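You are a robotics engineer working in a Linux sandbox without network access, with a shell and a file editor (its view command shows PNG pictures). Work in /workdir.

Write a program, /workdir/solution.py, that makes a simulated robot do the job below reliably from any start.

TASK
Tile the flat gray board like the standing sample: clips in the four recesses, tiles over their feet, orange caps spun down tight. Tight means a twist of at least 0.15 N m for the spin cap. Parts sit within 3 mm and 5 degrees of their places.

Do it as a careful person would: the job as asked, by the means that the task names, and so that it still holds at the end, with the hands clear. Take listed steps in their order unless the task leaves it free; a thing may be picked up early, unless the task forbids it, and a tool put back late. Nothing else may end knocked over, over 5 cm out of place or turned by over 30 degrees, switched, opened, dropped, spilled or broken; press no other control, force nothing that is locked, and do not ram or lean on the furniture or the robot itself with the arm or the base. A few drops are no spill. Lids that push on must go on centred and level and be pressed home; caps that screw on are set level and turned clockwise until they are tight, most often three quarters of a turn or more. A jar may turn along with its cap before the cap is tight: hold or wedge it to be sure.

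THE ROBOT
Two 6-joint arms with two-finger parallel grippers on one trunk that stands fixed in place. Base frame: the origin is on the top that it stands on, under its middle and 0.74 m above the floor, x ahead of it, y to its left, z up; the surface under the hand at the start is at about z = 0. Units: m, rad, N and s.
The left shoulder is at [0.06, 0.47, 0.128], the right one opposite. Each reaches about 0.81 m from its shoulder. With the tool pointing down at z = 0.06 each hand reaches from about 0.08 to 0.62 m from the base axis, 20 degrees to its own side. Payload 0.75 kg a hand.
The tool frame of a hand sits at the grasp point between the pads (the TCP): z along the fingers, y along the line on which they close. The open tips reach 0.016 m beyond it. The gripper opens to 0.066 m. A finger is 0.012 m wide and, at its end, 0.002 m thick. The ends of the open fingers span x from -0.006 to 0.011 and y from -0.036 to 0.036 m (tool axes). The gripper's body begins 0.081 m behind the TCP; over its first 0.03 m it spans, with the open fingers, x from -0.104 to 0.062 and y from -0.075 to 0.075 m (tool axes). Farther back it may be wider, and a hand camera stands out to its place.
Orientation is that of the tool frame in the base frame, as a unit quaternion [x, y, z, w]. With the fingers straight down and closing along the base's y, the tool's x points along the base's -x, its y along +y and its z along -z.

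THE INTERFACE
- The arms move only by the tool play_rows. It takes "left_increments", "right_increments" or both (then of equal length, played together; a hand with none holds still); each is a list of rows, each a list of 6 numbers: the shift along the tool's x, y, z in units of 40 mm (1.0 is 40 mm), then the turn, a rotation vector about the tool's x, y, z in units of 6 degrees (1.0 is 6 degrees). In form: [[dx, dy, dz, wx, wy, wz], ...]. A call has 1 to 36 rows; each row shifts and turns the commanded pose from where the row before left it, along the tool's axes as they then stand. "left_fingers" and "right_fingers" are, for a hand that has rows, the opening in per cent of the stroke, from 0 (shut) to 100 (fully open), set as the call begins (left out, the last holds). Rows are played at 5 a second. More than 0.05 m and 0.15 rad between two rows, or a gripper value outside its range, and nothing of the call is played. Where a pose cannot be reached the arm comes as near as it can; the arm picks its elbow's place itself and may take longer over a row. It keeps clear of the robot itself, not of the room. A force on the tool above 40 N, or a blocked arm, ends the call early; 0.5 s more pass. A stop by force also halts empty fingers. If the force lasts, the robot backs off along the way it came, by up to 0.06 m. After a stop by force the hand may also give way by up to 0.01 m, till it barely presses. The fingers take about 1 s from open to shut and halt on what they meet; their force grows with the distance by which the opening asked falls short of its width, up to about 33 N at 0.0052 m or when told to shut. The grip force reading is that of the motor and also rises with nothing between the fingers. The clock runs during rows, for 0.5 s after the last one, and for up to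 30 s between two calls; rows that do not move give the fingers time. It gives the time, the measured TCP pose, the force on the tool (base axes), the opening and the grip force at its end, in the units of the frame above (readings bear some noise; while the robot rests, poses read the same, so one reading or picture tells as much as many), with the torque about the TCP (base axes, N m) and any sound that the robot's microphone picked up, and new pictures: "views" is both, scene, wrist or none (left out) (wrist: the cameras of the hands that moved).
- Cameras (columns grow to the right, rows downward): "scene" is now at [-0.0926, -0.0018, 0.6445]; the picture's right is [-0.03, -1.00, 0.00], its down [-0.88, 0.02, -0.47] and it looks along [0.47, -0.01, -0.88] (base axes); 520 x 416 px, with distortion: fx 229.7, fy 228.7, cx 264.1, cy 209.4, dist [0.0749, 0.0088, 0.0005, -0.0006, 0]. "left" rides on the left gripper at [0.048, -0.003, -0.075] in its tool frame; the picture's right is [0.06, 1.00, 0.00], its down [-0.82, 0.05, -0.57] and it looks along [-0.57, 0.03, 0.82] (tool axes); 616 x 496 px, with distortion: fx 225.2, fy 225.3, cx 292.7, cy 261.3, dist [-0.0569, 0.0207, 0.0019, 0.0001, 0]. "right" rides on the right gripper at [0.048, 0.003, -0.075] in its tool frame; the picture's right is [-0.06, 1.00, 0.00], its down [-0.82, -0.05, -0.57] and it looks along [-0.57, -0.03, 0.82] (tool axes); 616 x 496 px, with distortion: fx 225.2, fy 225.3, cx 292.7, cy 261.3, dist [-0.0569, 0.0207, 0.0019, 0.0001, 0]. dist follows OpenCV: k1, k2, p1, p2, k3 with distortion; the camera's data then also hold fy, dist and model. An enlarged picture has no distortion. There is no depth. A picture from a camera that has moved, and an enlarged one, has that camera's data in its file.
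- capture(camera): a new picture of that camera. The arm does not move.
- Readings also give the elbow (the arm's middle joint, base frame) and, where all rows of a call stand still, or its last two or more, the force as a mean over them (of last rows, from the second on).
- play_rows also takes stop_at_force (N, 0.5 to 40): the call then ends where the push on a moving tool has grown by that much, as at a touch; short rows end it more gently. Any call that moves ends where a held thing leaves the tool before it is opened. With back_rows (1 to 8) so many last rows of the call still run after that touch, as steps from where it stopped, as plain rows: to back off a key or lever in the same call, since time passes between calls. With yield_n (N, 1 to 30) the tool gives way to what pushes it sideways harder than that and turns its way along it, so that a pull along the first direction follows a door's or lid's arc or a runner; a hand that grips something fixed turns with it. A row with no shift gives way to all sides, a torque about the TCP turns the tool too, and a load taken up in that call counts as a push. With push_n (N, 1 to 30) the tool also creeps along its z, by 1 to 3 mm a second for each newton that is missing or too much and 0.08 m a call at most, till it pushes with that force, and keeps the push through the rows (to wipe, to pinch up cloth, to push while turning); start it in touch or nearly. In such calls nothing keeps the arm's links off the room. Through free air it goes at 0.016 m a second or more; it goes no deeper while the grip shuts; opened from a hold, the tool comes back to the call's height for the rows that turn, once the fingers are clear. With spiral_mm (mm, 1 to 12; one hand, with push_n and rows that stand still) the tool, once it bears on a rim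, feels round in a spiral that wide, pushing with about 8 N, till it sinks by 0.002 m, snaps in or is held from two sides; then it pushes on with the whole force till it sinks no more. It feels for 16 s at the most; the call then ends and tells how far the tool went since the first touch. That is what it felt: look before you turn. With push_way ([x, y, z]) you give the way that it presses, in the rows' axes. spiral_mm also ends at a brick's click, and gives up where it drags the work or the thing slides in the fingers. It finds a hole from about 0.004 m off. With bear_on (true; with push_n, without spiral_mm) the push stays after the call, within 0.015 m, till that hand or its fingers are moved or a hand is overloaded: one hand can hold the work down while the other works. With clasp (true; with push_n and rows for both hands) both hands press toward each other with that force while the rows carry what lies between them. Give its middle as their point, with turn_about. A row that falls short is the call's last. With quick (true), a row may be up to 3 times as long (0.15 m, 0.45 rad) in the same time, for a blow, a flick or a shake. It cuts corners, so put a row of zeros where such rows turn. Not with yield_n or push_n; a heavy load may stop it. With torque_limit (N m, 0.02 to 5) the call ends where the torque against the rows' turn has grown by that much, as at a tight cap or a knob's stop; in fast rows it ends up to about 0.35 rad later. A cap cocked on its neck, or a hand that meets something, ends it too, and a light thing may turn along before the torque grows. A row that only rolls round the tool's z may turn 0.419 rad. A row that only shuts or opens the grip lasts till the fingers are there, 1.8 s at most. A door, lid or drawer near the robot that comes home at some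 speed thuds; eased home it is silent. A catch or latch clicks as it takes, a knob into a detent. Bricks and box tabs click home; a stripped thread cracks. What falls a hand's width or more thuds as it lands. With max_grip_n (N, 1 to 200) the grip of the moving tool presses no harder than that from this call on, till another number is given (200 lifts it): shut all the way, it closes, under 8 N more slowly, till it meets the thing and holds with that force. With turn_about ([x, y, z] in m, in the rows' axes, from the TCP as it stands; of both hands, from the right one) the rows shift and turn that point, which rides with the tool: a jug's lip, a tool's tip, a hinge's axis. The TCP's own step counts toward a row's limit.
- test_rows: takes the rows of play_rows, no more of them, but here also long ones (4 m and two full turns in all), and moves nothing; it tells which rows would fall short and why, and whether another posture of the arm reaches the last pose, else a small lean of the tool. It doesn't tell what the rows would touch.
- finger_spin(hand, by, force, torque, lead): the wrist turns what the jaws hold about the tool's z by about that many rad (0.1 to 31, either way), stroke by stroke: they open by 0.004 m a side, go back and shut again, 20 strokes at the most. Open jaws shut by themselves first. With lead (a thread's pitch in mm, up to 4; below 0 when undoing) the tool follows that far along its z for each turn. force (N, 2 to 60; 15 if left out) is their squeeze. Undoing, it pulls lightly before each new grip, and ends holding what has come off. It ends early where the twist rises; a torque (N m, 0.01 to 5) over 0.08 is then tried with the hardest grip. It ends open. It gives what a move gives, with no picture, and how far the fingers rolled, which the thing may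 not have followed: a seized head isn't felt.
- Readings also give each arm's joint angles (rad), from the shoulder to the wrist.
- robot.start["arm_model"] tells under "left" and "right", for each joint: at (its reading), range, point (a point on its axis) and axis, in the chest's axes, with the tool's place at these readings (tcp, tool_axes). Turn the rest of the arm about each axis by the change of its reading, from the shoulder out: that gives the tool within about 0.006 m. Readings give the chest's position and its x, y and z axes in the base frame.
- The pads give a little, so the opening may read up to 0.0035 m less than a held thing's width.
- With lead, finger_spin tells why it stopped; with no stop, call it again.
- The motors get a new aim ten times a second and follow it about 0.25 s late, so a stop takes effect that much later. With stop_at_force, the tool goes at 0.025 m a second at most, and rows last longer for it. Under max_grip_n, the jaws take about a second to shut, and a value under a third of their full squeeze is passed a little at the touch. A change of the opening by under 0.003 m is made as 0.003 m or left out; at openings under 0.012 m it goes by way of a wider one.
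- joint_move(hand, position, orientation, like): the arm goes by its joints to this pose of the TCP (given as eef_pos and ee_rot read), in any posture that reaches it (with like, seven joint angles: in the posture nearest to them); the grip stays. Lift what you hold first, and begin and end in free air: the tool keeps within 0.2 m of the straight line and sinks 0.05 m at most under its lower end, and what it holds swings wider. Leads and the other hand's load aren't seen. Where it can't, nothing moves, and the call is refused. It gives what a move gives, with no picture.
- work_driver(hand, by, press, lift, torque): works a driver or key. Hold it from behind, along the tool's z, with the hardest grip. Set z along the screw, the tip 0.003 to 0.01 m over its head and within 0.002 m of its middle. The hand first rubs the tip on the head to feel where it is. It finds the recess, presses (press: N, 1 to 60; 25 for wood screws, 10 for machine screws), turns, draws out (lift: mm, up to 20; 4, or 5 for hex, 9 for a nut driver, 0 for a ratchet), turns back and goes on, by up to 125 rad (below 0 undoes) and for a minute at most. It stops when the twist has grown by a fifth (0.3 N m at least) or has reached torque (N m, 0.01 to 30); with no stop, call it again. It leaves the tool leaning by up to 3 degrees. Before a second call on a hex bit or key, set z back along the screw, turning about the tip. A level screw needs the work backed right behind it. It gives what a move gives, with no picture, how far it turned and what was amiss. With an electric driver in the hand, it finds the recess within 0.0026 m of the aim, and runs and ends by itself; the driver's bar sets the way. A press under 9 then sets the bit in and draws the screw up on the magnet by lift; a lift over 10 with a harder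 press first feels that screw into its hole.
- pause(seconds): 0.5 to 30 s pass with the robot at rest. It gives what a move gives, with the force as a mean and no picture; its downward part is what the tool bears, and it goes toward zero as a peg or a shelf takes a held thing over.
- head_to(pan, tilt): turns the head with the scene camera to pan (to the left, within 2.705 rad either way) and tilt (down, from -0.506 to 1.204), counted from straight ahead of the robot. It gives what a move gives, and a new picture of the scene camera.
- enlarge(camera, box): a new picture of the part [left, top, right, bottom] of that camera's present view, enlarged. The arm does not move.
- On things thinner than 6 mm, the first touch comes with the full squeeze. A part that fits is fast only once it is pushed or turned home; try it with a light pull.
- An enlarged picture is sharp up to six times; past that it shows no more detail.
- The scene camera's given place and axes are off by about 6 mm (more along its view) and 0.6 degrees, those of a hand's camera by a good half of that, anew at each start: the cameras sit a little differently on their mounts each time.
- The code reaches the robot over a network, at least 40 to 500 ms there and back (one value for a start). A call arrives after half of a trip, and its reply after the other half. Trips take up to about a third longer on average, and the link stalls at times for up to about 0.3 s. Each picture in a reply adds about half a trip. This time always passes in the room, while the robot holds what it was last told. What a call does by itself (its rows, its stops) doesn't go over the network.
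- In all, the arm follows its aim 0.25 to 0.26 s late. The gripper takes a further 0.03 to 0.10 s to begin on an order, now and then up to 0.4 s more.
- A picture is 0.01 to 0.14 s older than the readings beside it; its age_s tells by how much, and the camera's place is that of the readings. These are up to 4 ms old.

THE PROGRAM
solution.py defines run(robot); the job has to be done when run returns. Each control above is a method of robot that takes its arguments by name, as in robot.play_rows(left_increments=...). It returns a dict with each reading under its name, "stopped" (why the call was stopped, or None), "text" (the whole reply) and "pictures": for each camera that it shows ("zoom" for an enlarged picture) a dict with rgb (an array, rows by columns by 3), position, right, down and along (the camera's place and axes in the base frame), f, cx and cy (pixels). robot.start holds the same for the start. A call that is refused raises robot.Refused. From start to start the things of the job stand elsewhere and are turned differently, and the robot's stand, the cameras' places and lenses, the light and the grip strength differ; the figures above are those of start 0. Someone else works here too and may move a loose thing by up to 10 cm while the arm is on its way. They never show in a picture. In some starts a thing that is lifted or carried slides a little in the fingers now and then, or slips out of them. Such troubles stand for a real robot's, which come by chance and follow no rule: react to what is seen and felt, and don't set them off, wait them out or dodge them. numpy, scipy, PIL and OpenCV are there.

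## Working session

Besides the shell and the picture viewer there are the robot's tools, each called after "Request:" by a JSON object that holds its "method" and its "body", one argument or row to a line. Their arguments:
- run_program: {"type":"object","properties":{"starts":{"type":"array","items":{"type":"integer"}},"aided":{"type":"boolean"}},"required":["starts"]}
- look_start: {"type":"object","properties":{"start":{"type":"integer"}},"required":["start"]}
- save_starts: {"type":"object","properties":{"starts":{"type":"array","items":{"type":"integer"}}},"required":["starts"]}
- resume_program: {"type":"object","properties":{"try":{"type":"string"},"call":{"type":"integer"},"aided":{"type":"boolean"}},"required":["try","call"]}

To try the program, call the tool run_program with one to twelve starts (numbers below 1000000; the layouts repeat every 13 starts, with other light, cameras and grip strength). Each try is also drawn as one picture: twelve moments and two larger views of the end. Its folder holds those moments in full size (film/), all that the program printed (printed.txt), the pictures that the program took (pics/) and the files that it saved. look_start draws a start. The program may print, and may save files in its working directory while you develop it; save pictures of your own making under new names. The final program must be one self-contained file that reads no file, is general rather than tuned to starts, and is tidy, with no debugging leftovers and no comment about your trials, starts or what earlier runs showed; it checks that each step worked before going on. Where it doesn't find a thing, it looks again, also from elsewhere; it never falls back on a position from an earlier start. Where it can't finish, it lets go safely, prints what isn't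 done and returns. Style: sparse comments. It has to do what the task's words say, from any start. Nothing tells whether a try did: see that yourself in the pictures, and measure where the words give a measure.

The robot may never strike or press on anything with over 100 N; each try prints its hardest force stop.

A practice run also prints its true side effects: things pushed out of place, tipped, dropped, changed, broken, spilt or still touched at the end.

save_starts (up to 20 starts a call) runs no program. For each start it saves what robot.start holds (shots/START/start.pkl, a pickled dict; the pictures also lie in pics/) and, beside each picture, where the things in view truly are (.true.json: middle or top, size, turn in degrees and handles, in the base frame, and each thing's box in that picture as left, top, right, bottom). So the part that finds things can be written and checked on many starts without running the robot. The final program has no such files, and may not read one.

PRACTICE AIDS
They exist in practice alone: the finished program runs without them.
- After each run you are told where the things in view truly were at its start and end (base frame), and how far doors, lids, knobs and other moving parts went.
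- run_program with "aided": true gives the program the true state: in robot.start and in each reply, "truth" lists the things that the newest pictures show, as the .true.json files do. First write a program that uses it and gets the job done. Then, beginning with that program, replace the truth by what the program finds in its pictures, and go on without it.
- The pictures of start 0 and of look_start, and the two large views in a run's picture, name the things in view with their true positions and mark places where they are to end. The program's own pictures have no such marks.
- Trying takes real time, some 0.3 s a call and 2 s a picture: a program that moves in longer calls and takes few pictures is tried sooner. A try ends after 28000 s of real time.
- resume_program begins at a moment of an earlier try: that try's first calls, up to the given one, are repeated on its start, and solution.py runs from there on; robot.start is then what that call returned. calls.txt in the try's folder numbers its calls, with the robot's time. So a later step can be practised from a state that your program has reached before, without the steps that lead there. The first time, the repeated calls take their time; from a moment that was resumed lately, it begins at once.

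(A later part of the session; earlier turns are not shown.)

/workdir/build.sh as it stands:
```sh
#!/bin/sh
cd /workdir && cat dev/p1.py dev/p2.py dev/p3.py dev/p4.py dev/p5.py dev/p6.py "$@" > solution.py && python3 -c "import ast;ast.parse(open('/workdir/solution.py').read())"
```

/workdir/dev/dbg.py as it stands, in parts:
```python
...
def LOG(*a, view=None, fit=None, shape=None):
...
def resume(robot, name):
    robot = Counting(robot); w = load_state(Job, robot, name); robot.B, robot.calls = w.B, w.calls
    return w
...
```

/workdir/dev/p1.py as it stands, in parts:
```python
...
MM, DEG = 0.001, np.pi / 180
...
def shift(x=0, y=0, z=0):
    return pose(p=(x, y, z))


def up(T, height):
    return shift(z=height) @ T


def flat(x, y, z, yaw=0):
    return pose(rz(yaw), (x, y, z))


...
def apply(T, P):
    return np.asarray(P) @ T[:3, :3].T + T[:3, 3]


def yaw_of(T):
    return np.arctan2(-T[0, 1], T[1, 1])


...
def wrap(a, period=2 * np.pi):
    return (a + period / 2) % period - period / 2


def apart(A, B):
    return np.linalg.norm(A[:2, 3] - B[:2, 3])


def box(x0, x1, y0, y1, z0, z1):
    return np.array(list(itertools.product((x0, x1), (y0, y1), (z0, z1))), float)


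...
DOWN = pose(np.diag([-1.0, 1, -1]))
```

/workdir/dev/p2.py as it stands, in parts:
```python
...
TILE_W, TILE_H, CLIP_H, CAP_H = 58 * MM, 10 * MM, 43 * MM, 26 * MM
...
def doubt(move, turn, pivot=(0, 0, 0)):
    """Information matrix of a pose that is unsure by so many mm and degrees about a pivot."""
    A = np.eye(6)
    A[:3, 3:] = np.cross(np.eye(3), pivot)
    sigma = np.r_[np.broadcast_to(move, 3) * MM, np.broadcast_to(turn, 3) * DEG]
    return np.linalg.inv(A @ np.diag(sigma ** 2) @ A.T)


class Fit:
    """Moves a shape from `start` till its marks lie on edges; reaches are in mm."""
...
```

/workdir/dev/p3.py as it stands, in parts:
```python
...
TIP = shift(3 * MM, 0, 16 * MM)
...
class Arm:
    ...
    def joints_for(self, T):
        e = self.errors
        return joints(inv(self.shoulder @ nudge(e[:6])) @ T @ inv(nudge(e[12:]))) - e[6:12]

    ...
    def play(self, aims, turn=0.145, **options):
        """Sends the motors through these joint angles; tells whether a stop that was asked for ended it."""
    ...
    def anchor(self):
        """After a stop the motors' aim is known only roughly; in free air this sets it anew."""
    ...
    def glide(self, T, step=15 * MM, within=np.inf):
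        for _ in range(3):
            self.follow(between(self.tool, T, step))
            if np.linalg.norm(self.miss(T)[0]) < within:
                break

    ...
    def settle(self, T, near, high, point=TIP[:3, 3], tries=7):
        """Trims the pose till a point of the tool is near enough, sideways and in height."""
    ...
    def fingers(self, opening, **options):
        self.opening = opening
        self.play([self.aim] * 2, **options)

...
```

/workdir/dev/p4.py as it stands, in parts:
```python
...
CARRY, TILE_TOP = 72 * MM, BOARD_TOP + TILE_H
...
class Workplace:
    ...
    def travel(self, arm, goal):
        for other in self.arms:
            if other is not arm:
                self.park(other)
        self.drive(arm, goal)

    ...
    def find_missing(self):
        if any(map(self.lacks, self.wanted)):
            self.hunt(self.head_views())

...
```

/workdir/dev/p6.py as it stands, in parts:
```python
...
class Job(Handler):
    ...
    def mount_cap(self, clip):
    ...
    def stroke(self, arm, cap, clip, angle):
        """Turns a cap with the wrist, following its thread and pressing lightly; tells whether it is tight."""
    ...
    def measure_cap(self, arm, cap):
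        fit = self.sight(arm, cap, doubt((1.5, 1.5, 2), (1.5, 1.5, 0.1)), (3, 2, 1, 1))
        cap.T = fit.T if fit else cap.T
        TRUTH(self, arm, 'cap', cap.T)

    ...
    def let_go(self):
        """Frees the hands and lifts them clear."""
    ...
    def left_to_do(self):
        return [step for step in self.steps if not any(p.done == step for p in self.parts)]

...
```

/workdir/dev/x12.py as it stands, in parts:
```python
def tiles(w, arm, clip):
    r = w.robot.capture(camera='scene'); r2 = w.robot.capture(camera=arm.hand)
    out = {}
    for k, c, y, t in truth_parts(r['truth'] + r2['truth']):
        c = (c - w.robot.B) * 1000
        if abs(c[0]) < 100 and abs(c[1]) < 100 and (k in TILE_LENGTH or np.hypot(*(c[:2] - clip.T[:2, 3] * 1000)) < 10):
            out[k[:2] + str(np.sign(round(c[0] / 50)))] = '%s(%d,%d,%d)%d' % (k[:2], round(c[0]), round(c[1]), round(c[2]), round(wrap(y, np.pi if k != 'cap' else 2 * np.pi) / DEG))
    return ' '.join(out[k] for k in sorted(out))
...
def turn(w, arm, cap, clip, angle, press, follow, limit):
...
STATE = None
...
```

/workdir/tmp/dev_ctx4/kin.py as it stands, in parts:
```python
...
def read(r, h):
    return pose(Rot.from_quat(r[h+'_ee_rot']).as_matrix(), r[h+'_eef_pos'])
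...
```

```bash
cd /workdir && sed -n 260,500p dev/p6.py; cat dev/dbg.py dev/x7.py dev/x12.py
```

```text
        self.carry(arm, place, 14 * MM)
        self.lower_tile(arm, grip, place, 0)
        self.close_joint(part)
        return part

    def close_joint(self, part):
        for _ in range(4):
            self.measure_tile(self.push_in(part), part)
            if abs(part.T[0, 3]) < ROW_PITCH + MM:
                return
        raise Trouble(f'a {part.kind} tile does not go up to the stems')

    def push_in(self, part):
        """Slides a long tile up to the stems with one finger; the hand leans so that the other clears the tiles."""
        side = np.sign(part.T[0, 3])
        start, end = (shift(side * (x + TILE_W / 2), part.T[1, 3], BOARD_TOP + 3.5 * MM)
                      for x in (abs(part.T[0, 3]) + 4 * MM, ROW_PITCH - 0.8 * MM))
        hands = [(arm, Grip(pose(ry(side * 11 * DEG)) @ hand_at(-side * OPEN / 2, y, 0, yaw * DEG, lean * DEG), OPEN,
                            abs(lean) / 6 + abs(y) / 0.01 + apart(arm.tool, part.T) / 0.1, False))
                 for arm in self.arms for yaw in (90, -90) for lean in LEANS for y in (0, 0.02, -0.02)]
        ways = self.options(part, [start], hands)
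        if not ways:
            raise Trouble('no hand can push a long tile into place')
        _, arm, grip, _ = ways[0]
        hand, arm.opening = grip.T, OPEN
        tip = apply(inv(hand), (0, (hand @ TIP)[1, 3], 0))
        self.travel(arm, hover(part.kind, start, hand))
        arm.glide(up(start @ hand, 0.016))
        arm.settle(up(start @ hand, 0.012), 1.5 * MM, 5 * MM, tip)
        arm.settle(start @ hand, 2 * MM, 1.5 * MM, tip)
        ST(arm, start @ hand, 'beside', tip)
        arm.glide(shift(side * MM) @ end @ hand, 3 * MM)
        ST(arm, end @ hand, 'pushed', tip)
        for _ in range(5):
            move, turn = arm.miss(end @ hand, tip)
            if side * move[0] < 0.7 * MM:
                break
            arm.trim(move * [0.8, 0.5, abs(move[2]) > 1.5 * MM], turn, tip)
            ST(arm, end @ hand, 'pushed', tip)
        arm.glide(shift(side * 6 * MM, 0, 2 * MM) @ arm.tool)
        arm.glide(up(arm.tool, 0.05))
        part.T = flat(side * ROW_PITCH, part.T[1, 3], BOARD_TOP, round(yaw_of(part.T) / np.pi) * np.pi)
        return arm

    def mount_cap(self, clip):
        arm, part, grip, place = self.fetch('cap', shift(*clip.T[:2, 3], THREAD_START))
        entry = STEM_TOP - THREAD_START
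        self.carry(arm, drawn_back(place @ grip.T, PEEK) @ inv(grip.T), entry + 12 * MM)
        view = arm.view(apply(clip.T, box(-0.015, 0.015, -0.015, 0.015, CLIP_H, CLIP_H)))
        view = view.without([apply(arm.tool @ part.in_hand, s) for s in solids('cap')], 6)
        fit = Fit([view], stem_marks, clip.T, doubt((2, 2, 0.1), (0.05, 0.05, 2)), (2.5, 1.5, 1, 0.6, 0.6))
        LOG('stem', unnudge(inv(clip.T) @ fit.T) * U, fit.share, fit.count, view=view, fit=fit)
        TRUTH(self, arm, 'clip', fit.T)
        if fit.count > 22:
            clip.T = lying(fit.T, FLOOR)
        place = shift(*(clip.T - place)[:2, 3]) @ place
        arm.glide(up(place @ inv(part.in_hand), entry + 9 * MM), 8 * MM)
        for dy, dx in SEARCH:
            self.align(arm, shift(dx, dy, entry + 5 * MM) @ place, (1.0 * MM, 0.5 * MM), 3.5 * MM)
            if self.sink(arm, shift(dx, dy, entry - 7 * MM) @ place) < 3 * MM:
                break
            self.check_hold(arm)
        else:
            raise Trouble('a cap does not go over its stem')
        self.align(arm, up(place, 7 * MM), 1.0 * MM, 5 * MM)
        self.sink(arm, up(place, MM))
        self.release(arm, grip.opening)
        return part

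    def stroke(self, arm, cap, clip, angle):
        """Turns a cap with the wrist, following its thread and pressing lightly; tells whether it is tight."""
        def over(height):
            T = shift(*clip.T[:2, 3], height) @ DOWN @ shift(z=-TIP[2, 3])
            return T @ flat(0, 0, 0, -angle / 2 - arm.joints_for(T)[5])
        axis, roll = np.array([0, 0, TIP[2, 3]]), np.eye(6)[5]
        arm.opening = 40 * MM
        if np.linalg.norm(apply(arm.tool, axis) - cap.T[:3, 3]) > 25 * MM:
            self.travel(arm, over(CARRY))
        else:
            arm.play([np.r_[arm.aim[:5], a] for a in np.linspace(arm.aim[5], -angle / 2, 14)[1:]], 0.41)
        self.measure_cap(arm, cap)
        arm.settle(over(cap.T[2, 3] + 14 * MM), 0.7 * MM, 3 * MM, axis)
        ST(arm, over(cap.T[2, 3] + 14 * MM), 'ready', axis)
        arm.fingers(0)
        down = (arm.joints_for(up(arm.tool, -MM)) - arm.q) / MM
        aims = [arm.aim + roll * a + down * (np.clip(a * 5, 0, 2) * MM + a / (2 * np.pi) * PITCH)
                for a in np.linspace(0, angle, 36)[1:]]
        stopped = arm.play(aims, torque_limit=TIGHT) if angle > 0 else arm.play(aims)
        ST(arm, None, 'turned', axis); LOG('        ', arm.q[5], arm.reply[arm.hand + '_torque'])
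        tight = stopped and self.bears_twist(arm)
        arm.opening = 40 * MM
        arm.play([arm.aim - down * 2 * MM * (not stopped)] * 2)
        arm.anchor()
        return tight

    def measure_cap(self, arm, cap):
        fit = self.sight(arm, cap, doubt((1.5, 1.5, 2), (1.5, 1.5, 0.1)), (3, 2, 1, 1))
        cap.T = fit.T if fit else cap.T
        TRUTH(self, arm, 'cap', cap.T)

    @staticmethod
    def bears_twist(arm):
        """Leans on the held cap a little at a time, till it bears well over the twist that counts as tight."""
        felt = [arm.reply[arm.hand + '_torque'][2]]
        while len(felt) < 16 and min(felt[-2:]) < TIGHT + 0.1:
            arm.play([arm.aim + np.eye(6)[5] * np.clip((TIGHT + 0.14 - felt[-1]) / 7, 0, 0.04)] * 2)
            felt.append(arm.reply[arm.hand + '_torque'][2])
        LOG('        twist', felt)
        return len(felt) > 1 and min(felt[-2:]) > TIGHT + 0.05

    def cap_on(self, x, y):
        return next((p for p in self.parts if p.kind == 'cap' and apart(p.T, shift(x, y)) < 5 * MM
                     and tilt_of(p.T) < 8 * DEG and p.T[2, 3] < STEM_TOP - 8 * MM), None)

    def cap_clip(self, _, x, y):
        """Mounts a cap and spins it down. If it draws the long tile out, it is eased off and the joint shut again."""
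        clip = min((p for p in self.parts if p.kind == 'clip'), key=lambda p: apart(p.T, shift(x, y)))
        tile = max((p for p in self.parts if p.done and p.kind in TILE_LENGTH), key=lambda p: p.T[0, 3] * x)
        cap = self.cap_on(x, y) or self.mount_cap(clip)
        arm = min(self.arms, key=lambda a: apart(a.shoulder, cap.T))
        for left in range(3, -1, -1):
            tight = any(self.stroke(arm, cap, clip, STROKE) for _ in range(10))
            arm.glide(up(arm.tool, 45 * MM))
            self.measure_cap(arm, cap)
            ALL(self, arm)
            if not tight or cap.T[2, 3] > TILE_TOP + 3 * MM:
                raise Trouble('a cap did not spin down tight')
            self.measure_tile(arm, tile)
            if abs(tile.T[0, 3]) < ROW_PITCH + SLIDE or not left:
                return cap
            LOG('EASE OFF'); print('ease off')
            self.stroke(arm, cap, clip, -2.5)
            arm.glide(up(arm.tool, 45 * MM))
            with contextlib.suppress(Trouble):
                self.close_joint(tile)

    def in_place(self, view, part):
        """Whether a view shows a fitted part where it belongs; None if too much of it is covered."""
        step = part.done
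        before = [p for p in self.parts if p is not part and (p.kind not in TILE_LENGTH or not p.done)
                  and not (part.kind == 'cap' and p.kind == 'clip')]
        view = view.without([hull for p in before for hull in p.hulls()])
        if overlap(view, part.kind, part.T)[1] < 0.45:
            return None
        tiles = [hull for p in self.parts if p.kind in TILE_LENGTH for hull in p.hulls()]
        marks = standing_marks(tiles) if part.kind == 'clip' else marks_of(part.kind)
        fit = Fit([view], marks, part.T, doubt((2, 2, 0.3), (0.2, 0.2, 2)), (3, 2, 1.5, 1.5), 5)
        LOG('inspect', part.kind, fit.T[:2, 3] * 1000, 'yaw %.1f share %.2f n %d' % (wrap(yaw_of(fit.T), np.pi) / DEG, fit.share, fit.count), view=view if fit.share < 0.8 else None, fit=fit)
        return fit.share > 0.6 and apart(fit.T, shift(step.x, step.y)) < 2.8 * MM

    def inspect(self):
        """Looks over what is built, closely where in doubt. What has shifted is done again, with all that lies over it."""
        self.find_missing()
        for arm in self.arms:
            self.park(arm)
        view = self.scene_zoom(box(-0.11, 0.11, -0.135, 0.135, BOARD_TOP, STEM_TOP))
        clamped = any(self.cap_on(*r) for r in RECESSES)
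        self.faults = []
        for part in sorted((p for p in self.parts if p.done), key=lambda p: -p.done.layer):
            if part.done is None or self.in_place(view, part) in (True, None):
                continue
            if any(self.in_place(arm.view(surroundings(part.kind, part.T)), part) for arm in self.look_over(part.T)):
                continue
            LOG('DISPLACED', part.kind); print('displaced', part.kind)
            if clamped:
                self.faults.append(part.done)
                continue
            self.parts.remove(part)
            for other in self.parts:
                if other.done and other.done.layer > part.done.layer:
                    other.done = None
            self.find_missing()

    def let_go(self):
        """Frees the hands and lifts them clear."""
        for arm in self.arms:
            if arm.held and self.holds(arm, arm.held):
                with contextlib.suppress(Trouble):
                    self.put_aside(arm)
            if arm.held:
                self.parts.remove(arm.held)
                arm.held = None
            with contextlib.suppress(Trouble):
                if arm.tool[2, 3] < 0.13 or arm.width < arm.opening - 5 * MM or not arm.opening:
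                    arm.fingers(max(arm.opening, min(arm.width + 12 * MM, OPEN)))
                    arm.glide(up(arm.tool, max(0.13 - arm.tool[2, 3], 0)))

    def prepare(self):
        self.locate_board()
        self.steps = [Step(0, 'seat_clip', 'clip', *r) for r in sorted(RECESSES, key=lambda r: -r[1])]
        self.steps += [Step(1, 'lay_half', self.read_sample(0, y), 0, y) for y in (HALF_Y, -HALF_Y)]
        self.steps += [Step(2, 'lay_long', self.read_sample(x, 0), x, 0) for x in (ROW_PITCH, -ROW_PITCH)]
        self.steps += [Step(3, 'cap_clip', 'cap', *r) for r in sorted(RECESSES, key=lambda r: -r[0] * r[1])]
        self.wanted = {step.kind for step in self.steps}
        self.search(self.head_views())
        for arm in self.arms:
            self.calibrate(arm)

    def left_to_do(self):
        return [step for step in self.steps if not any(p.done == step for p in self.parts)]

    def advance(self, step):
        """Does a step, or first takes off the board what does not belong there; tells whether to look all over again."""
        strays = [p for p in self.parts if not p.done and p.on_board and p is not self.cap_on(step.x, step.y)]
        if strays:
            self.clear_away(strays)
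            return True
        getattr(self, step.action)(step.kind, step.x, step.y).done = step
        return all(other.layer != step.layer for other in self.left_to_do())

    def work(self):
        failures, unsure = collections.Counter(), True
        for _ in range(70):
            checkpoint(self)
            try:
                if unsure:
                    unsure = False
                    self.inspect()
                if not self.left_to_do() or failures[self.left_to_do()[0]] > 5:
                    break
                LOG('STEP', *self.left_to_do()[0])
                unsure = self.advance(self.left_to_do()[0])
            except Trouble as trouble:
                LOG('TROUBLE', trouble); print('c%d' % self.robot.calls, *[s.action for s in self.left_to_do()[:1]], trouble)
                checkpoint(self)
                failures.update(self.left_to_do()[:1])
                self.let_go()
                unsure = True
        for arm in self.arms:
            self.park(arm)


# ---- development aids
import pickle, time
U = np.array([1e3, 1e3, 1e3, 57.3, 57.3, 57.3])
np.set_printoptions(precision=2, suppress=True, linewidth=200)
def truth_parts(things):
    out = []
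    for t in things:
        kind = next((k for k in STOCK if k in t['name']), None)
        if kind: out.append((kind, np.array(t['centre']), (t['yaw'] - 90) * DEG, t))
    return out
def board_truth(robot):
    g = [t for t in robot.start['truth'] if 'grey' in t['name']][0]['centre']
    return np.array([g[0] - .005, g[1] - .31, 0])
def st(arm, T=None, tag=''):
    tip = (arm.tool @ TIP)[:3, 3] * 1000
    m = '' if T is None else np.r_[arm.miss(T)[0] * 1000, arm.miss(T)[1] / DEG]
    print(tag, arm.hand, 't', arm.reply['t'], 'tip', tip, m, 'F', arm.force, 'w %.1f' % (arm.width * 1000), arm.reply[arm.hand + '_grip_force'], arm.reply['stopped'])

SHOTS = [0]
import builtins
def flog(*a):
    with open('log.txt', 'a') as f: builtins.print(*a, file=f)
def draw_fit(view, marks, T, good=None, scale=1):
    im = cv2.resize(view.rgb.clip(0, 255).astype(np.uint8)[..., ::-1].copy(), None, fx=scale, fy=scale, interpolation=cv2.INTER_CUBIC)
    h = cv2.resize(view.hidden, None, fx=scale, fy=scale, interpolation=cv2.INTER_NEAREST)
    cv2.drawContours(im, cv2.findContours(h, cv2.RETR_LIST, cv2.CHAIN_APPROX_NONE)[0], -1, (255, 0, 255), 1)
    if marks is not None:
        for k, u in enumerate(view.project(apply(T, marks[:, :3]))):
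            cv2.circle(im, tuple((((u + .5) * scale - .5) * 8).astype(int).tolist()), 12, (0, 255, 0) if good is None or good[k] else (0, 0, 255), -1, cv2.LINE_AA, 3)
    return im
KEPT = [0]
def KEEP(views, kind, region):
    KEPT[0] += 1
    pickle.dump(([dict(rgb=v.rgb.clip(0, 255).astype(np.uint8), f=v.f, centre=v.centre, T=v.T, hidden=v.hidden) for v in views], kind, region), open('close%02d.pkl' % KEPT[0], 'wb'))
def LOG(*a, view=None, fit=None, shape=None):
    tag = ''
    if shape is not None:
        SHOTS[0] += 1; tag = '#%d' % SHOTS[0]
        cv2.imwrite('v%03d.jpg' % SHOTS[0], draw_fit(view, np.vstack([silhouette(view, shape[1], s, 3 * MM) for s in coloured(shape[0])]), shape[1]))
    elif view is not None:
        SHOTS[0] += 1; tag = '#%d' % SHOTS[0]
        cv2.imwrite('v%03d.jpg' % SHOTS[0], draw_fit(view, getattr(fit, 'marks', None), getattr(fit, 'T', None), getattr(fit, 'good', None)))
    flog(tag, *a)
def save_state(w, name):
    d = {k: v for k, v in w.__dict__.items() if k not in ('arms', 'parts', 'robot', 'views', 'bench')}
    d['A'] = [{k: v for k, v in a.__dict__.items() if k not in ('held', 'robot', 'lens')} | {'heldi': w.parts.index(a.held) if a.held else None} for a in w.arms]
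    d['P'] = [p.__dict__ | {'done': p.done and tuple(p.done)} for p in w.parts]; d['start'] = w.robot.start; d['steps'] = [tuple(s) for s in w.steps]; d['faults'] = []
    pickle.dump(d, open(name, 'wb'))
def load_state(cls, robot, name):
    d = pickle.load(open(name, 'rb')); w = object.__new__(cls)
    robot.start = d.pop('start')
    w.arms, w.parts = [], []
    conv = lambda s: Step(*s) if len(s) == 5 else Step(['seat_clip', 'lay_half', 'lay_long', 'cap_clip'].index(s[0]), *s)
    d['steps'] = [conv(s) for s in d['steps']]; d['wanted'] = {s.kind for s in d['steps']}; d['faults'] = []
    for p in d.pop('P'): x = object.__new__(Part); x.__dict__.update(p); x.done = x.done and conv(x.done); w.parts.append(x)
    for a in d.pop('A'):
        x = object.__new__(Arm); x.__dict__.update(a); x.robot = robot; w.arms.append(x)
        x.lens = View(robot.start['pictures'][x.hand]); x.held = None if x.heldi is None else w.parts[x.heldi]
    w.__dict__.update(d); w.robot = robot; x, y = w.base[:2, 3]; w.bench = Plan(x - 0.12, x + 0.78, y - 0.76, y + 0.76, 2.5 * MM)
    return w
def truth_of(w, arm, kind, T, B):
    r = w.robot.capture(camera=arm.hand)
    c = [t for t in truth_parts(r['truth']) if t[0] == kind]
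    if c:
        t = min(c, key=lambda t: np.linalg.norm((t[1] - B - T[:3, 3])[:2]))
        print('   TRUTH', kind, (t[1] - B) * 1000, 'yaw', round(wrap(t[2], np.pi) / DEG), 'tilt', t[3]['tilt'], t[3]['foot_top_z'], {k: v for k, v in t[3].items() if k not in ('name', 'centre', 'size', 'yaw', 'tilt', 'foot_top_z', 'box')}, ' est', T[:3, 3] * 1000, round(wrap(yaw_of(T), np.pi) / DEG, 1))

def ST(arm, T=None, tag='', point=TIP[:3, 3]):
    m = '' if T is None else np.r_[arm.miss(T, point)[0] * 1000, arm.miss(T, point)[1] / DEG]
    flog('   ', tag, arm.hand[0], 'c%d' % arm.robot.calls, 't', arm.reply['t'], apply(arm.tool, point) * 1000, m, 'F', arm.force, 'w %.1f' % (arm.width * 1000), arm.reply['stopped'] or '')
def TRUTH(w, arm, kind, T):
    things = w.robot.last_truth
    if things:
        c = [t for t in truth_parts(things) if t[0] == kind]
        if c:
            B = w.robot.B
            t = min(c, key=lambda t: np.linalg.norm((t[1] - B - T[:3, 3])[:2]))
            flog('    TRUTH', kind, (t[1] - B) * 1000, 'yaw', round(wrap(t[2], np.pi) / DEG), 'tilt', t[3]['tilt'], t[3]['foot_top_z'], {k: v for k, v in t[3].items() if k not in ('name', 'centre', 'size', 'yaw', 'tilt', 'foot_top_z', 'box')}, ' est', T[:3, 3] * 1000, round(wrap(yaw_of(T), np.pi) / DEG, 1))
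class Counting:
    def __init__(s, robot):
        s.inner, s.start, s.Refused, s.calls = robot, robot.start, robot.Refused, 0
        s.last_truth = robot.start.get('truth')
        try: s.B = board_truth(robot)
        except Exception: s.B = None
    def __getattr__(s, name):
        def call(**k):
            r = getattr(s.inner, name)(**k); s.calls += 1
            if r.get('pictures'): s.last_truth = r.get('truth')
            if r.get('stopped') or 'out of reach' in r['text'] or 'sound' in r['text']: flog('    !! c%d' % s.calls, name, r.get('stopped'), [l[:150] for l in r['text'].split('\n') if 'reach' in l or 'sound' in l])
            return r
        return call
def checkpoint(w):
    w.B, w.calls = w.robot.B, w.robot.calls
    save_state(w, 'state%d.pkl' % w.robot.calls); flog('CHECKPOINT', w.robot.calls, max(a.reply['t'] for a in w.arms), 'cpu %.0f' % time.process_time())
def resume(robot, name):
    robot = Counting(robot); w = load_state(Job, robot, name); robot.B, robot.calls = w.B, w.calls
    return w
MOVES = []
_play = Arm.play
def _logged(self, aims, *a, **k):
    before = (self.aim.copy(), self.q.copy(), self.sag.copy())
    ok = _play(self, aims, *a, **k)
    r = self.reply; h = self.hand
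    with open('moves.pkl', 'ab') as f:
        pickle.dump(dict(hand=h, call=self.robot.calls, before=before, aims=np.array(aims), aim=self.aim, q=self.q, F=r[h + '_ft_force'], M=r[h + '_torque'], mean=r.get(h + '_mean force'), held=self.held and self.held.kind, opening=self.opening, t=r['t'], ok=ok), f)
    return ok
Arm.play = _logged
def ALL(w, arm):
    if not w.robot.last_truth: return
    r = w.robot.capture(camera='scene')
    out = []
    for k, c, y, t in truth_parts(r['truth']):
        c = (c - w.robot.B) * 1000
        if abs(c[0]) < 100 and abs(c[1]) < 100 and k != 'cap': out.append('%s(%d,%d)%d' % (k[0], round(c[0]), round(c[1]), round(wrap(y, np.pi) / DEG)))
    LOG('    ALL', *out)
def report(w):
    things = w.robot.capture(camera='scene').get('truth')
    if things:
        out = []
        for k, c, y, t in truth_parts(things):
            c = (c - w.robot.B) * 1000
            if abs(c[0]) < 115 and abs(c[1]) < 140: out.append('%s%s y%d t%d' % (k, c.round().astype(int).tolist(), round(wrap(y, np.pi) / DEG), t['tilt']))
        LOG('END', *out)
def run(robot):
    w = Job(Counting(robot))
    w.prepare()
    w.work()
    report(w)
    print('left', len(w.left_to_do()))
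def tiles(w, arm, clip):
    r = w.robot.capture(camera='scene'); r2 = w.robot.capture(camera=arm.hand)
    out = {}
    for k, c, y, t in truth_parts(r['truth'] + r2['truth']):
        c = (c - w.robot.B) * 1000
        if abs(c[0]) < 100 and abs(c[1]) < 100 and (k in TILE_LENGTH or np.hypot(*(c[:2] - clip.T[:2, 3] * 1000)) < 10):
            out[k[:2] + str(np.sign(round(c[0] / 50)))] = '%s(%d,%d,%d)%d' % (k[:2], round(c[0]), round(c[1]), round(c[2]), round(wrap(y, np.pi if k != 'cap' else 2 * np.pi) / DEG))
    return ' '.join(out[k] for k in sorted(out))
import glob
def turn(w, arm, cap, clip, angle, press, follow, limit):
    def over(height):
        T = shift(*clip.T[:2, 3], height) @ DOWN @ shift(z=-TIP[2, 3])
        return T @ flat(0, 0, 0, -angle / 2 - arm.joints_for(T)[5])
    axis, roll = np.array([0, 0, TIP[2, 3]]), np.eye(6)[5]
    arm.opening = 40 * MM
    w.travel(arm, over(CARRY))
    w.measure_cap(arm, cap)
    arm.settle(over(cap.T[2, 3] + 14 * MM), 0.7 * MM, 3 * MM, axis)
    arm.fingers(0)
    down = (arm.joints_for(up(arm.tool, -MM)) - arm.q) / MM
    aims = [arm.aim + roll * a + down * (min(abs(a) * 5, 2) / 2 * press * MM + follow * a / (2 * np.pi) * PITCH) for a in np.linspace(0, angle, 36)[1:]]
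    q0 = arm.q[5]
    stopped = arm.play(aims, torque_limit=limit) if angle > 0 else arm.play(aims)
    felt = [arm.reply[arm.hand + '_torque'][2]]
    while stopped and len(felt) < 12 and min(felt[-2:]) < 0.38:
        arm.play([arm.aim + roll * np.clip((0.45 - felt[-1]) / 5, 0, 0.05)] * 2)
        felt.append(arm.reply[arm.hand + '_torque'][2])
    out = 'turned %.2f %s Fz %.1f' % (arm.q[5] - q0, felt if angle > 0 else '', arm.force[2])
    arm.fingers(40 * MM); arm.anchor()
    arm.glide(up(arm.tool, 45 * MM))
    return out
def gauge(w, arm, clip, tiles_):
    T = shift(*clip.T[:2, 3], 0.09) @ DOWN
    T = flat(-0.03 * np.sign(clip.T[1, 3]) * 0, 0, 0) @ T
    w.travel(arm, T @ flat(0, 0, 0, -arm.joints_for(T)[5]))
    out = []
    for t in tiles_:
        fit = w.sight(arm, t, doubt((2, 2, 0.01), (0.01, 0.01, 2)), (4, 2.5, 1.5, 1, 1))
        if fit: t.T = lying(fit.T, BOARD_TOP)
        out.append([t.T[0, 3] * 1000, t.T[1, 3] * 1000, wrap(yaw_of(t.T), np.pi) / DEG])
    return np.array(out)
def run(robot):
    s, c = STATE
    w = resume(robot, '/workdir/runs/024_start%d/state%d.pkl' % (s, c))
    for step in w.left_to_do()[:2]:
        x, y = step.x, step.y
        clip = min((p for p in w.parts if p.kind == 'clip'), key=lambda p: apart(p.T, shift(x, y)))
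        tile = max((p for p in w.parts if p.done and p.kind in TILE_LENGTH), key=lambda p: p.T[0, 3] * x)
        half = max((p for p in w.parts if p.done and p.kind in TILE_LENGTH), key=lambda p: p.T[1, 3] * y)
        cap = w.mount_cap(clip)
        arm = min(w.arms, key=lambda a: apart(a.shoulder, cap.T))
        for _ in range(5):
            w.stroke(arm, cap, clip, 4.8)
        arm.glide(up(arm.tool, 45 * MM))
        before = gauge(w, arm, clip, (tile, half))
        for k, (press, follow) in enumerate([(0, 0), (2, 1), (0, 1), (-1, 1)] * 2):
            text = turn(w, arm, cap, clip, 3.2, press, follow, 0.25)
            now = gauge(w, arm, clip, (tile, half))
            LOG('VAR', press, follow, text, 'drift', (now - before).ravel(), tiles(w, arm, clip)); before = now
            if k == 7: break
            turn(w, arm, cap, clip, -2.4, -1, 1, 0)
            now = gauge(w, arm, clip, (tile, half))
            LOG('   undo drift', (now - before).ravel()); before = now
            if abs(tile.T[0, 3]) > 0.0635:
                with contextlib.suppress(Trouble): w.close_joint(tile)
                before = gauge(w, arm, clip, (tile, half))
        cap.done = step
STATE = None
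def which(robot):
    best = []
    for f in glob.glob('/workdir/runs/024_start[158]/state*.pkl'):
        s, c = int(f.split('start')[1].split('/')[0]), int(f.split('state')[1][:-4])
        if (s, c) in CANDS:
            d = pickle.load(open(f, 'rb'))
            best.append((abs(max(a['reply']['t'] for a in d['A']) - robot.start['t']), s, c))
    return min(best)[1:]
_run = run
def run(robot):
    global STATE
    STATE = which(robot); print(STATE)
    _run(robot)
```

```bash
cd /workdir && sed -i 's/^STATE = None/STATE = None\nCANDS = {(1,294),(5,298),(8,346)}/' dev/x12.py && ./build.sh dev/dbg.py dev/x12.py && python3 tmp/names.py; ls runs/024_start1/state*.pkl runs/024_start5/state*.pkl runs/024_start8/state*.pkl | tr '\n' ' '
```

```text
undefined set()
self attrs undefined set()
unused ['st', 'truth_of', 'report', 'seat_clip', 'lay_half', 'lay_long', 'cap_clip', 'prepare', 'work', 'MOVES']
runs/024_start1/state102.pkl runs/024_start1/state147.pkl runs/024_start1/state187.pkl runs/024_start1/state224.pkl runs/024_start1/state258.pkl runs/024_start1/state294.pkl runs/024_start1/state373.pkl runs/024_start1/state41.pkl runs/024_start1/state441.pkl runs/024_start1/state445.pkl runs/024_start1/state457.pkl runs/024_start1/state542.pkl runs/024_start1/state59.pkl runs/024_start1/state84.pkl runs/024_start5/state120.pkl runs/024_start5/state144.pkl runs/024_start5/state187.pkl runs/024_start5/state221.pkl runs/024_start5/state261.pkl runs/024_start5/state298.pkl runs/024_start5/state387.pkl runs/024_start5/state42.pkl runs/024_start5/state463.pkl runs/024_start5/state552.pkl runs/024_start5/state68.pkl runs/024_start5/state89.pkl runs/024_start8/state122.pkl runs/024_start8/state142.pkl runs/024_start8/state167.pkl runs/024_start8/state221.pkl runs/024_start8/state245.pkl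 runs/024_start8/state285.pkl runs/024_start8/state346.pkl runs/024_start8/state41.pkl runs/024_start8/state417.pkl runs/024_start8/state492.pkl runs/024_start8/state573.pkl runs/024_start8/state77.pkl 
```

Request:
{"method": "resume_program", "body": {
  "try": "024_start1",
  "call": 294,
  "aided": true
}}

```text
start 1: the program crashed; ended at 972 s after 345 calls; force stops 0; side effects: none; picture: runs/028_start1/film.png
truly, at the start (base frame, m): red half tile middle [0.376, -0.382, 0.005], turned -105.0 degrees; yellow half tile middle [0.202, -0.225, 0.005], turned 10.0 degrees; white long tile middle [0.114, 0.221, 0.005], turned -115.0 degrees; white long tile middle [0.521, 0.301, 0.005], turned -118.0 degrees; leveling clip middle [0.373, -0.153, 0.022], turned -91.0 degrees; leveling clip middle [0.463, -0.083, 0.022], turned 103.0 degrees; leveling clip middle [0.317, -0.199, 0.022], turned 124.0 degrees; leveling clip middle [0.41, -0.199, 0.022], turned 118.0 degrees; spin cap middle [0.563, -0.229, 0.013], turned -165.0 degrees; spin cap middle [0.183, -0.034, 0.013], turned -14.0 degrees; spin cap middle [0.42, -0.262, 0.013], turned 47.0 degrees; spin cap middle [0.456, -0.481, 0.013], turned 101.0 degrees; green half tile middle [0.255, -0.315, 0.005], turned 0.0 degrees; grey long tile middle [0.325, 0.31, 0.005], turned -90.0 degrees
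truly, at the end (base frame, m): red half tile middle [0.319, 0.059, 0.021], turned 90.0 degrees; yellow half tile middle [0.319, -0.062, 0.021], turned 90.0 degrees; white long tile middle [0.382, 0.0, 0.021], turned -90.0 degrees; white long tile middle [0.257, 0.0, 0.021], turned 90.0 degrees; leveling clip middle [0.351, 0.07, 0.035], turned 85.0 degrees; leveling clip middle [0.288, 0.07, 0.035], turned 90.0 degrees; spin cap middle [0.563, -0.229, 0.013], turned -165.0 degrees; spin cap middle [0.351, 0.07, 0.039], turned -94.0 degrees; spin cap middle [0.475, -0.286, 0.013], turned 47.0 degrees; spin cap middle [0.456, -0.481, 0.013], turned 101.0 degrees; green half tile middle [0.255, -0.315, 0.005], turned 0.0 degrees; grey long tile middle [0.325, 0.31, 0.005], turned -90.0 degrees
(1, 294)
Traceback (most recent call last):
  File "solution.py", line 1969, in run
    _run(robot)
    ~~~~^^^^^^^
  File "solution.py", line 1937, in run
    cap = w.mount_cap(clip)
  File "solution.py", line 1578, in mount_cap
    arm, part, grip, place = self.fetch('cap', shift(*clip.T[:2, 3], THREAD_START))
                             ~~~~~~~~~~^^^^^^^^^^^^^^^^^^^^^^^^^^^^^^^^^^^^^^^^^^^^
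  File "solution.py", line 1446, in fetch
    self.pick(arm, part, grip)
    ~~~~~~~~~^^^^^^^^^^^^^^^^^
  File "solution.py", line 1317, in pick
    self.approach(arm, part, grip)
    ~~~~~~~~~~~~~^^^^^^^^^^^^^^^^^
  File "solution.py", line 1304, in approach
    look((2, 2, 1), (0.5, 0.5, 2), (3, 2, 1.5, 1, 1))
    ~~~~^^^^^^^^^^^^^^^^^^^^^^^^^^^^^^^^^^^^^^^^^^^^^
  File "solution.py", line 1297, in look
    part.T = (fit or self.lose(part, 'is no longer in its place')).T
                     ~~~~~~~~~^^^^^^^^^^^^^^^^^^^^^^^^^^^^^^^^^^^
  File "solution.py", line 1286, in lose
    raise Trouble(f'a {part.kind} part {how}')
<run_path>.Trouble: a cap part is no longer in its place
```

```bash
cd /workdir && grep -E "VAR|undo drift" runs/028_start1/log.txt; tail -12 runs/028_start1/log.txt
```

```text
 VAR 0 0 turned 1.92 [-0.06, 0.24, 0.35, 0.34, 0.37, 0.39, 0.4] Fz 0.9 drift [ 0.14 -0.32  0.02 -0.27  0.72 -1.44] ca(30,71,39)177 cl(30,71,35)-3 re(-1,61,21)-2 wh(-63,0,21)0 wh(61,-1,21)-1 ye(-1,-62,21)0
    undo drift [ 2.08  1.22  2.07  0.54 -2.06  2.07]
 VAR 2 1 turned 2.98 [-0.2, 0.19, 0.33, 0.33, 0.35, 0.35, 0.36, 0.31, 0.32, 0.3, 0.28, 0.19] Fz 1.2 drift [-1.15 -0.93 -1.05 -0.17  1.03 -1.75] ca(31,70,39)176 cl(31,70,35)-5 re(-1,60,21)-1 wh(-63,0,21)0 wh(62,-1,21)0 ye(-1,-62,21)0
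    undo drift [ 0.84  0.62  1.02 -0.16 -0.99  1.5 ]
 VAR 0 1 turned 3.06 [-0.09, 0.2, 0.32, 0.3, 0.34, 0.34, 0.31, 0.32, 0.28, 0.15, 0.14, 0.0] Fz -1.9 drift [-0.55 -0.44 -0.53 -0.25  0.9  -1.3 ] ca(30,70,39)178 cl(30,70,35)-4 re(-1,60,21)-1 wh(-63,0,21)0 wh(62,-1,21)1 ye(-1,-62,21)0
    undo drift [ 0.94  0.43  0.83  0.33 -0.82  1.09]
 VAR -1 1 turned 2.77 [-0.12, 0.18, 0.32, 0.35, 0.38, 0.43] Fz 0.5 drift [-1.29 -0.93 -1.78  0.66  1.5  -2.21] ca(31,70,39)176 cl(31,70,35)-5 re(-1,60,21)-2 wh(-63,0,21)0 wh(62,-1,21)0 ye(-1,-62,21)0
    undo drift [ 2.08  0.89  1.91 -0.43 -2.11  2.34]
 VAR 0 0 turned 2.88 [-0.17, 0.18, 0.3, 0.38, 0.35, 0.37, 0.37, 0.36, 0.36, 0.34, 0.33, 0.31] Fz 0.5 drift [ 0.76 -0.54 -0.9   0.3   1.42 -2.71] ca(31,70,39)175 cl(31,70,35)-4 re(0,60,21)-2 wh(-63,0,21)0 wh(61,0,21)-1 ye(-1,-62,21)0
    undo drift [ 1.06  0.97  1.35 -0.02 -1.99  3.8 ]
 VAR 2 1 turned 2.77 [-0.19, 0.11, 0.33, 0.4, 0.36, 0.38, 0.4] Fz 0.3 drift [-1.07 -0.81 -1.16 -0.5   1.3  -2.19] ca(31,70,39)175 cl(31,70,35)-5 re(-1,59,21)-1 wh(-63,0,21)0 wh(61,0,21)0 ye(-1,-62,21)0
    undo drift [ 1.47  0.91  1.08 -0.18 -1.08  2.02]
 VAR 0 1 turned 2.97 [-0.11, 0.2, 0.38, 0.33, 0.33, 0.32, 0.36, 0.35, 0.31, 0.31, 0.25, 0.21] Fz -1.0 drift [-1.26 -1.35 -1.31  0.06  0.98 -2.27] ca(30,70,39)176 cl(30,70,35)-5 re(-1,59,21)-1 wh(-63,0,21)0 wh(61,-1,21)-1 ye(-1,-62,21)0
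    undo drift [ 1.61  1.28  1.6  -0.3  -0.23  2.48]
 VAR -1 1 turned 2.76 [-0.19, 0.16, 0.32, 0.36, 0.4, 0.39] Fz -1.0 drift [-0.59 -1.09 -0.95  0.11  0.75 -1.77] ca(31,70,39)176 cl(31,70,35)-5 re(-1,59,21)0 wh(-63,0,21)0 wh(62,0,21)0 ye(-1,-62,21)0
#57 sight white False [-1.59 -1.29  0.   -0.    0.    1.6 ] share 1.00 n 106 colour 0.55 seen 0.72
#58 sight red False [-0.29 -0.23  0.    0.    0.    2.48] share 0.87 n 59 colour 0.37 seen 0.74
    undo drift [ 1.61  1.28  1.6  -0.3  -0.23  2.48]
#59 sight cap False [-0.2  -0.06  0.79  1.8   0.47  0.  ] share 1.00 n 32 colour 0.85 seen 0.39
    TRUTH cap [31. 70. 40.] yaw -54 tilt 0 [0.027, 0.053] {}  est [30.54 70.52 28.12] -60.1
    !! c621 play_rows stopped in row 31 (left hand): the torque grew by the amount asked; the commanded pose is now the measured one []
#60 sight white False [ 0.61  1.08  0.   -0.    0.   -0.95] share 1.00 n 107 colour 0.62 seen 0.71
#61 sight red False [ 0.13  0.75  0.    0.   -0.   -1.77] share 0.87 n 59 colour 0.42 seen 0.72
 VAR -1 1 turned 2.76 [-0.19, 0.16, 0.32, 0.36, 0.4, 0.39] Fz -1.0 drift [-0.59 -1.09 -0.95  0.11  0.75 -1.77] ca(31,70,39)176 cl(31,70,35)-5 re(-1,59,21)0 wh(-63,0,21)0 wh(62,0,21)0 ye(-1,-62,21)0
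 fetch cap [ 100.02 -261.96    0.  ] right direct [-31.74 -71.37  38.  ] lean 0 y -1 cost 0.0
#62 sight cap False [-0.38  0.24  0.76  0.43 -0.44  4.48] share 1.00 n 61 colour 0.87 seen 1.00
#63 sight cap False [0. 0. 0. 0. 0. 0.] share 0.00 n 0 colour 0.00 seen 1.00
```

```bash
cd /workdir && python3 - <<'EOF'
s = open('dev/x12.py').read()
head = s[:s.index('def turn(')]
tail = s[s.index('STATE = None'):]
gauge = s[s.index('def gauge('):s.index('def run(robot):\n    s, c')]
body = '''
AX, ROLL = np.array([0, 0, TIP[2, 3]]), np.eye(6)[5]
def grab(w, arm, cap, clip, q5):
    def over(height):
        T = shift(*clip.T[:2, 3], height) @ DOWN @ shift(z=-TIP[2, 3])
        return T @ flat(0, 0, 0, q5 - arm.joints_for(T)[5])
    arm.opening = 40 * MM
    w.travel(arm, over(CARRY))
    w.measure_cap(arm, cap)
    arm.settle(over(cap.T[2, 3] + 14 * MM), 0.7 * MM, 3 * MM, AX)
    arm.fingers(0)
def leave(arm):
    arm.fingers(40 * MM); arm.anchor()
    arm.glide(up(arm.tool, 45 * MM))
def tq(arm): return arm.reply[arm.hand + '_torque'][2]
def stem_yaw(w, arm, clip):
    T = shift(*clip.T[:2, 3], 0.085) @ DOWN
    w.travel(arm, T @ flat(0, 0, 0, -arm.joints_for(T)[5]))
    view = arm.view(apply(clip.T, box(-0.015, 0.015, -0.015, 0.015, CLIP_H, CLIP_H)))
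    fit = Fit([view], stem_marks, clip.T, doubt((2, 2, 0.1), (0.05, 0.05, 4)), (2.5, 1.5, 1, 0.6, 0.6))
    LOG('stem', view=view, fit=fit)
    return 'stem yaw %.1f n %d' % (wrap(yaw_of(fit.T), np.pi) / DEG, fit.count)
def run(robot):
    s, c = STATE
    w = resume(robot, '/workdir/runs/024_start%d/state%d.pkl' % (s, c))
    done = []
    for step, level in zip(w.left_to_do(), LEVELS[s]):
        x, y = step.x, step.y
        clip = min((p for p in w.parts if p.kind == 'clip'), key=lambda p: apart(p.T, shift(x, y)))
        for _ in range(4):
            try:
                cap = w.mount_cap(clip); break
            except Trouble as t:
                LOG('TROUBLE', t); w.let_go(); w.find_missing()
        arm = min(w.arms, key=lambda a: apart(a.shoulder, cap.T))
        for _ in range(5):
            w.stroke(arm, cap, clip, 4.8)
        arm.glide(up(arm.tool, 45 * MM))
        LOG('VAR before', stem_yaw(w, arm, clip), tiles(w, arm, clip))
        grab(w, arm, cap, clip, -1.6)
        q0 = arm.q[5]
        stopped = arm.play([arm.aim + ROLL * a for a in np.linspace(0, 3.2, 36)[1:]], torque_limit=0.15)
        felt = [(arm.q[5] - q0, tq(arm))]
        while len(felt) < 25 and min(f[1] for f in felt[-2:]) < level:
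            arm.play([arm.aim + ROLL * np.clip((level + 0.04 - felt[-1][1]) / 5, 0, 0.05)] * 2)
            felt.append((arm.q[5] - q0, tq(arm)))
        leave(arm)
        LOG('VAR level', level, ' '.join('%.3f:%.2f' % f for f in felt), stem_yaw(w, arm, clip), tiles(w, arm, clip))
        grab(w, arm, cap, clip, 0)
        q0 = arm.q[5]; felt = [(0, tq(arm))]
        while len(felt) < 25 and felt[-1][1] > -0.11:
            arm.play([arm.aim - ROLL * 0.012] * 2)
            felt.append((arm.q[5] - q0, tq(arm)))
        leave(arm)
        LOG('VAR nudge', ' '.join('%.3f:%.2f' % f for f in felt), stem_yaw(w, arm, clip), tiles(w, arm, clip))
        cap.done = step
        done.append((arm, cap, clip, level))
    for arm, cap, clip, level in done[::-1]:
        grab(w, arm, cap, clip, 0)
        q0 = arm.q[5]; felt = [(0, tq(arm))]
        while len(felt) < 22:
            arm.play([arm.aim - ROLL * 0.025] * 2)
            felt.append((arm.q[5] - q0, tq(arm)))
        leave(arm)
        LOG('VAR undo', level, ' '.join('%.3f:%.2f' % f for f in felt), tiles(w, arm, clip))
LEVELS = {1: (0.22, 0.28, 0.34, 0.40), 5: (0.40, 0.34, 0.28, 0.22), 8: (0.34, 0.34, 0.28, 0.28)}
'''
open('dev/x13.py', 'w').write(head + body + tail)
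EOF
./build.sh dev/dbg.py dev/x13.py && python3 tmp/names.py
```

```text
undefined set()
self attrs undefined set()
unused ['st', 'truth_of', 'report', 'seat_clip', 'lay_half', 'lay_long', 'cap_clip', 'prepare', 'work', 'MOVES']
```

Request:
{"method": "resume_program", "body": {
  "try": "024_start5",
  "call": 298,
  "aided": true
}}

```text
start 5: the program ran to its end; ended at 1356 s after 551 calls; force stops 0; side effects: none; picture: runs/029_start5/film.png
truly, at the start (base frame, m): red half tile middle [0.337, -0.486, 0.005], turned 1.0 degrees; yellow half tile middle [0.16, -0.263, 0.005], turned -17.0 degrees; white long tile middle [0.108, 0.257, 0.005], turned -17.0 degrees; white long tile middle [0.528, 0.323, 0.005], turned -35.0 degrees; leveling clip middle [0.191, 0.109, 0.022], turned -177.0 degrees; leveling clip middle [0.399, -0.147, 0.022], turned -174.0 degrees; leveling clip middle [0.122, -0.058, 0.022], turned -81.0 degrees; leveling clip middle [0.331, -0.578, 0.022], turned -35.0 degrees; spin cap middle [0.356, -0.263, 0.013], turned 161.0 degrees; spin cap middle [0.531, -0.475, 0.013], turned -27.0 degrees; spin cap middle [0.513, -0.276, 0.013], turned -14.0 degrees; spin cap middle [0.555, -0.385, 0.013], turned -126.0 degrees; grey long tile middle [0.275, 0.26, 0.005], turned -90.0 degrees; green half tile middle [0.205, -0.365, 0.005], turned 0.0 degrees
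truly, at the end (base frame, m): red half tile middle [0.27, 0.011, 0.021], turned -88.0 degrees; yellow half tile middle [0.271, -0.108, 0.021], turned 91.0 degrees; white long tile middle [0.207, -0.05, 0.021], turned -88.0 degrees; white long tile middle [0.333, -0.049, 0.021], turned -90.0 degrees; leveling clip middle [0.24, -0.12, 0.035], turned -88.0 degrees; leveling clip middle [0.3, 0.02, 0.035], turned -88.0 degrees; leveling clip middle [0.239, 0.02, 0.035], turned 93.0 degrees; spin cap middle [0.301, -0.119, 0.039], turned -161.0 degrees; spin cap middle [0.3, 0.02, 0.039], turned 111.0 degrees; spin cap middle [0.239, 0.02, 0.039], turned 160.0 degrees; spin cap middle [0.24, -0.12, 0.039], turned -66.0 degrees; grey long tile middle [0.275, 0.26, 0.005], turned -90.0 degrees; green half tile middle [0.205, -0.365, 0.005], turned 0.0 degrees
(5, 298)
```

Request:
{"method": "resume_program", "body": {
  "try": "024_start1",
  "call": 294,
  "aided": true
}}

```text
start 1: the program ran to its end; ended at 1230 s after 540 calls; force stops 0; side effects: none; picture: runs/030_start1/film.png
truly, at the start (base frame, m): red half tile middle [0.376, -0.382, 0.005], turned -105.0 degrees; yellow half tile middle [0.202, -0.225, 0.005], turned 10.0 degrees; white long tile middle [0.114, 0.221, 0.005], turned -115.0 degrees; white long tile middle [0.521, 0.301, 0.005], turned -118.0 degrees; leveling clip middle [0.373, -0.153, 0.022], turned -91.0 degrees; leveling clip middle [0.463, -0.083, 0.022], turned 103.0 degrees; leveling clip middle [0.317, -0.199, 0.022], turned 124.0 degrees; leveling clip middle [0.41, -0.199, 0.022], turned 118.0 degrees; spin cap middle [0.563, -0.229, 0.013], turned -165.0 degrees; spin cap middle [0.183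, -0.034, 0.013], turned -14.0 degrees; spin cap middle [0.42, -0.262, 0.013], turned 47.0 degrees; spin cap middle [0.456, -0.481, 0.013], turned 101.0 degrees; green half tile middle [0.255, -0.315, 0.005], turned 0.0 degrees; grey long tile middle [0.325, 0.31, 0.005], turned -90.0 degrees
truly, at the end (base frame, m): red half tile middle [0.32, 0.058, 0.021], turned 92.0 degrees; yellow half tile middle [0.32, -0.06, 0.021], turned 91.0 degrees; white long tile middle [0.383, 0.0, 0.021], turned -89.0 degrees; white long tile middle [0.258, 0.001, 0.021], turned 90.0 degrees; leveling clip middle [0.351, 0.07, 0.035], turned 92.0 degrees; leveling clip middle [0.288, -0.071, 0.035], turned -89.0 degrees; leveling clip middle [0.289, 0.069, 0.035], turned 90.0 degrees; spin cap middle [0.289, 0.069, 0.039], turned -151.0 degrees; spin cap middle [0.351, 0.07, 0.039], turned -53.0 degrees; spin cap middle [0.288, -0.071, 0.039], turned 95.0 degrees; spin cap middle [0.351, -0.07, 0.039], turned -179.0 degrees; grey long tile middle [0.325, 0.31, 0.005], turned -90.0 degrees; green half tile middle [0.255, -0.315, 0.005], turned 0.0 degrees
(1, 294)
```

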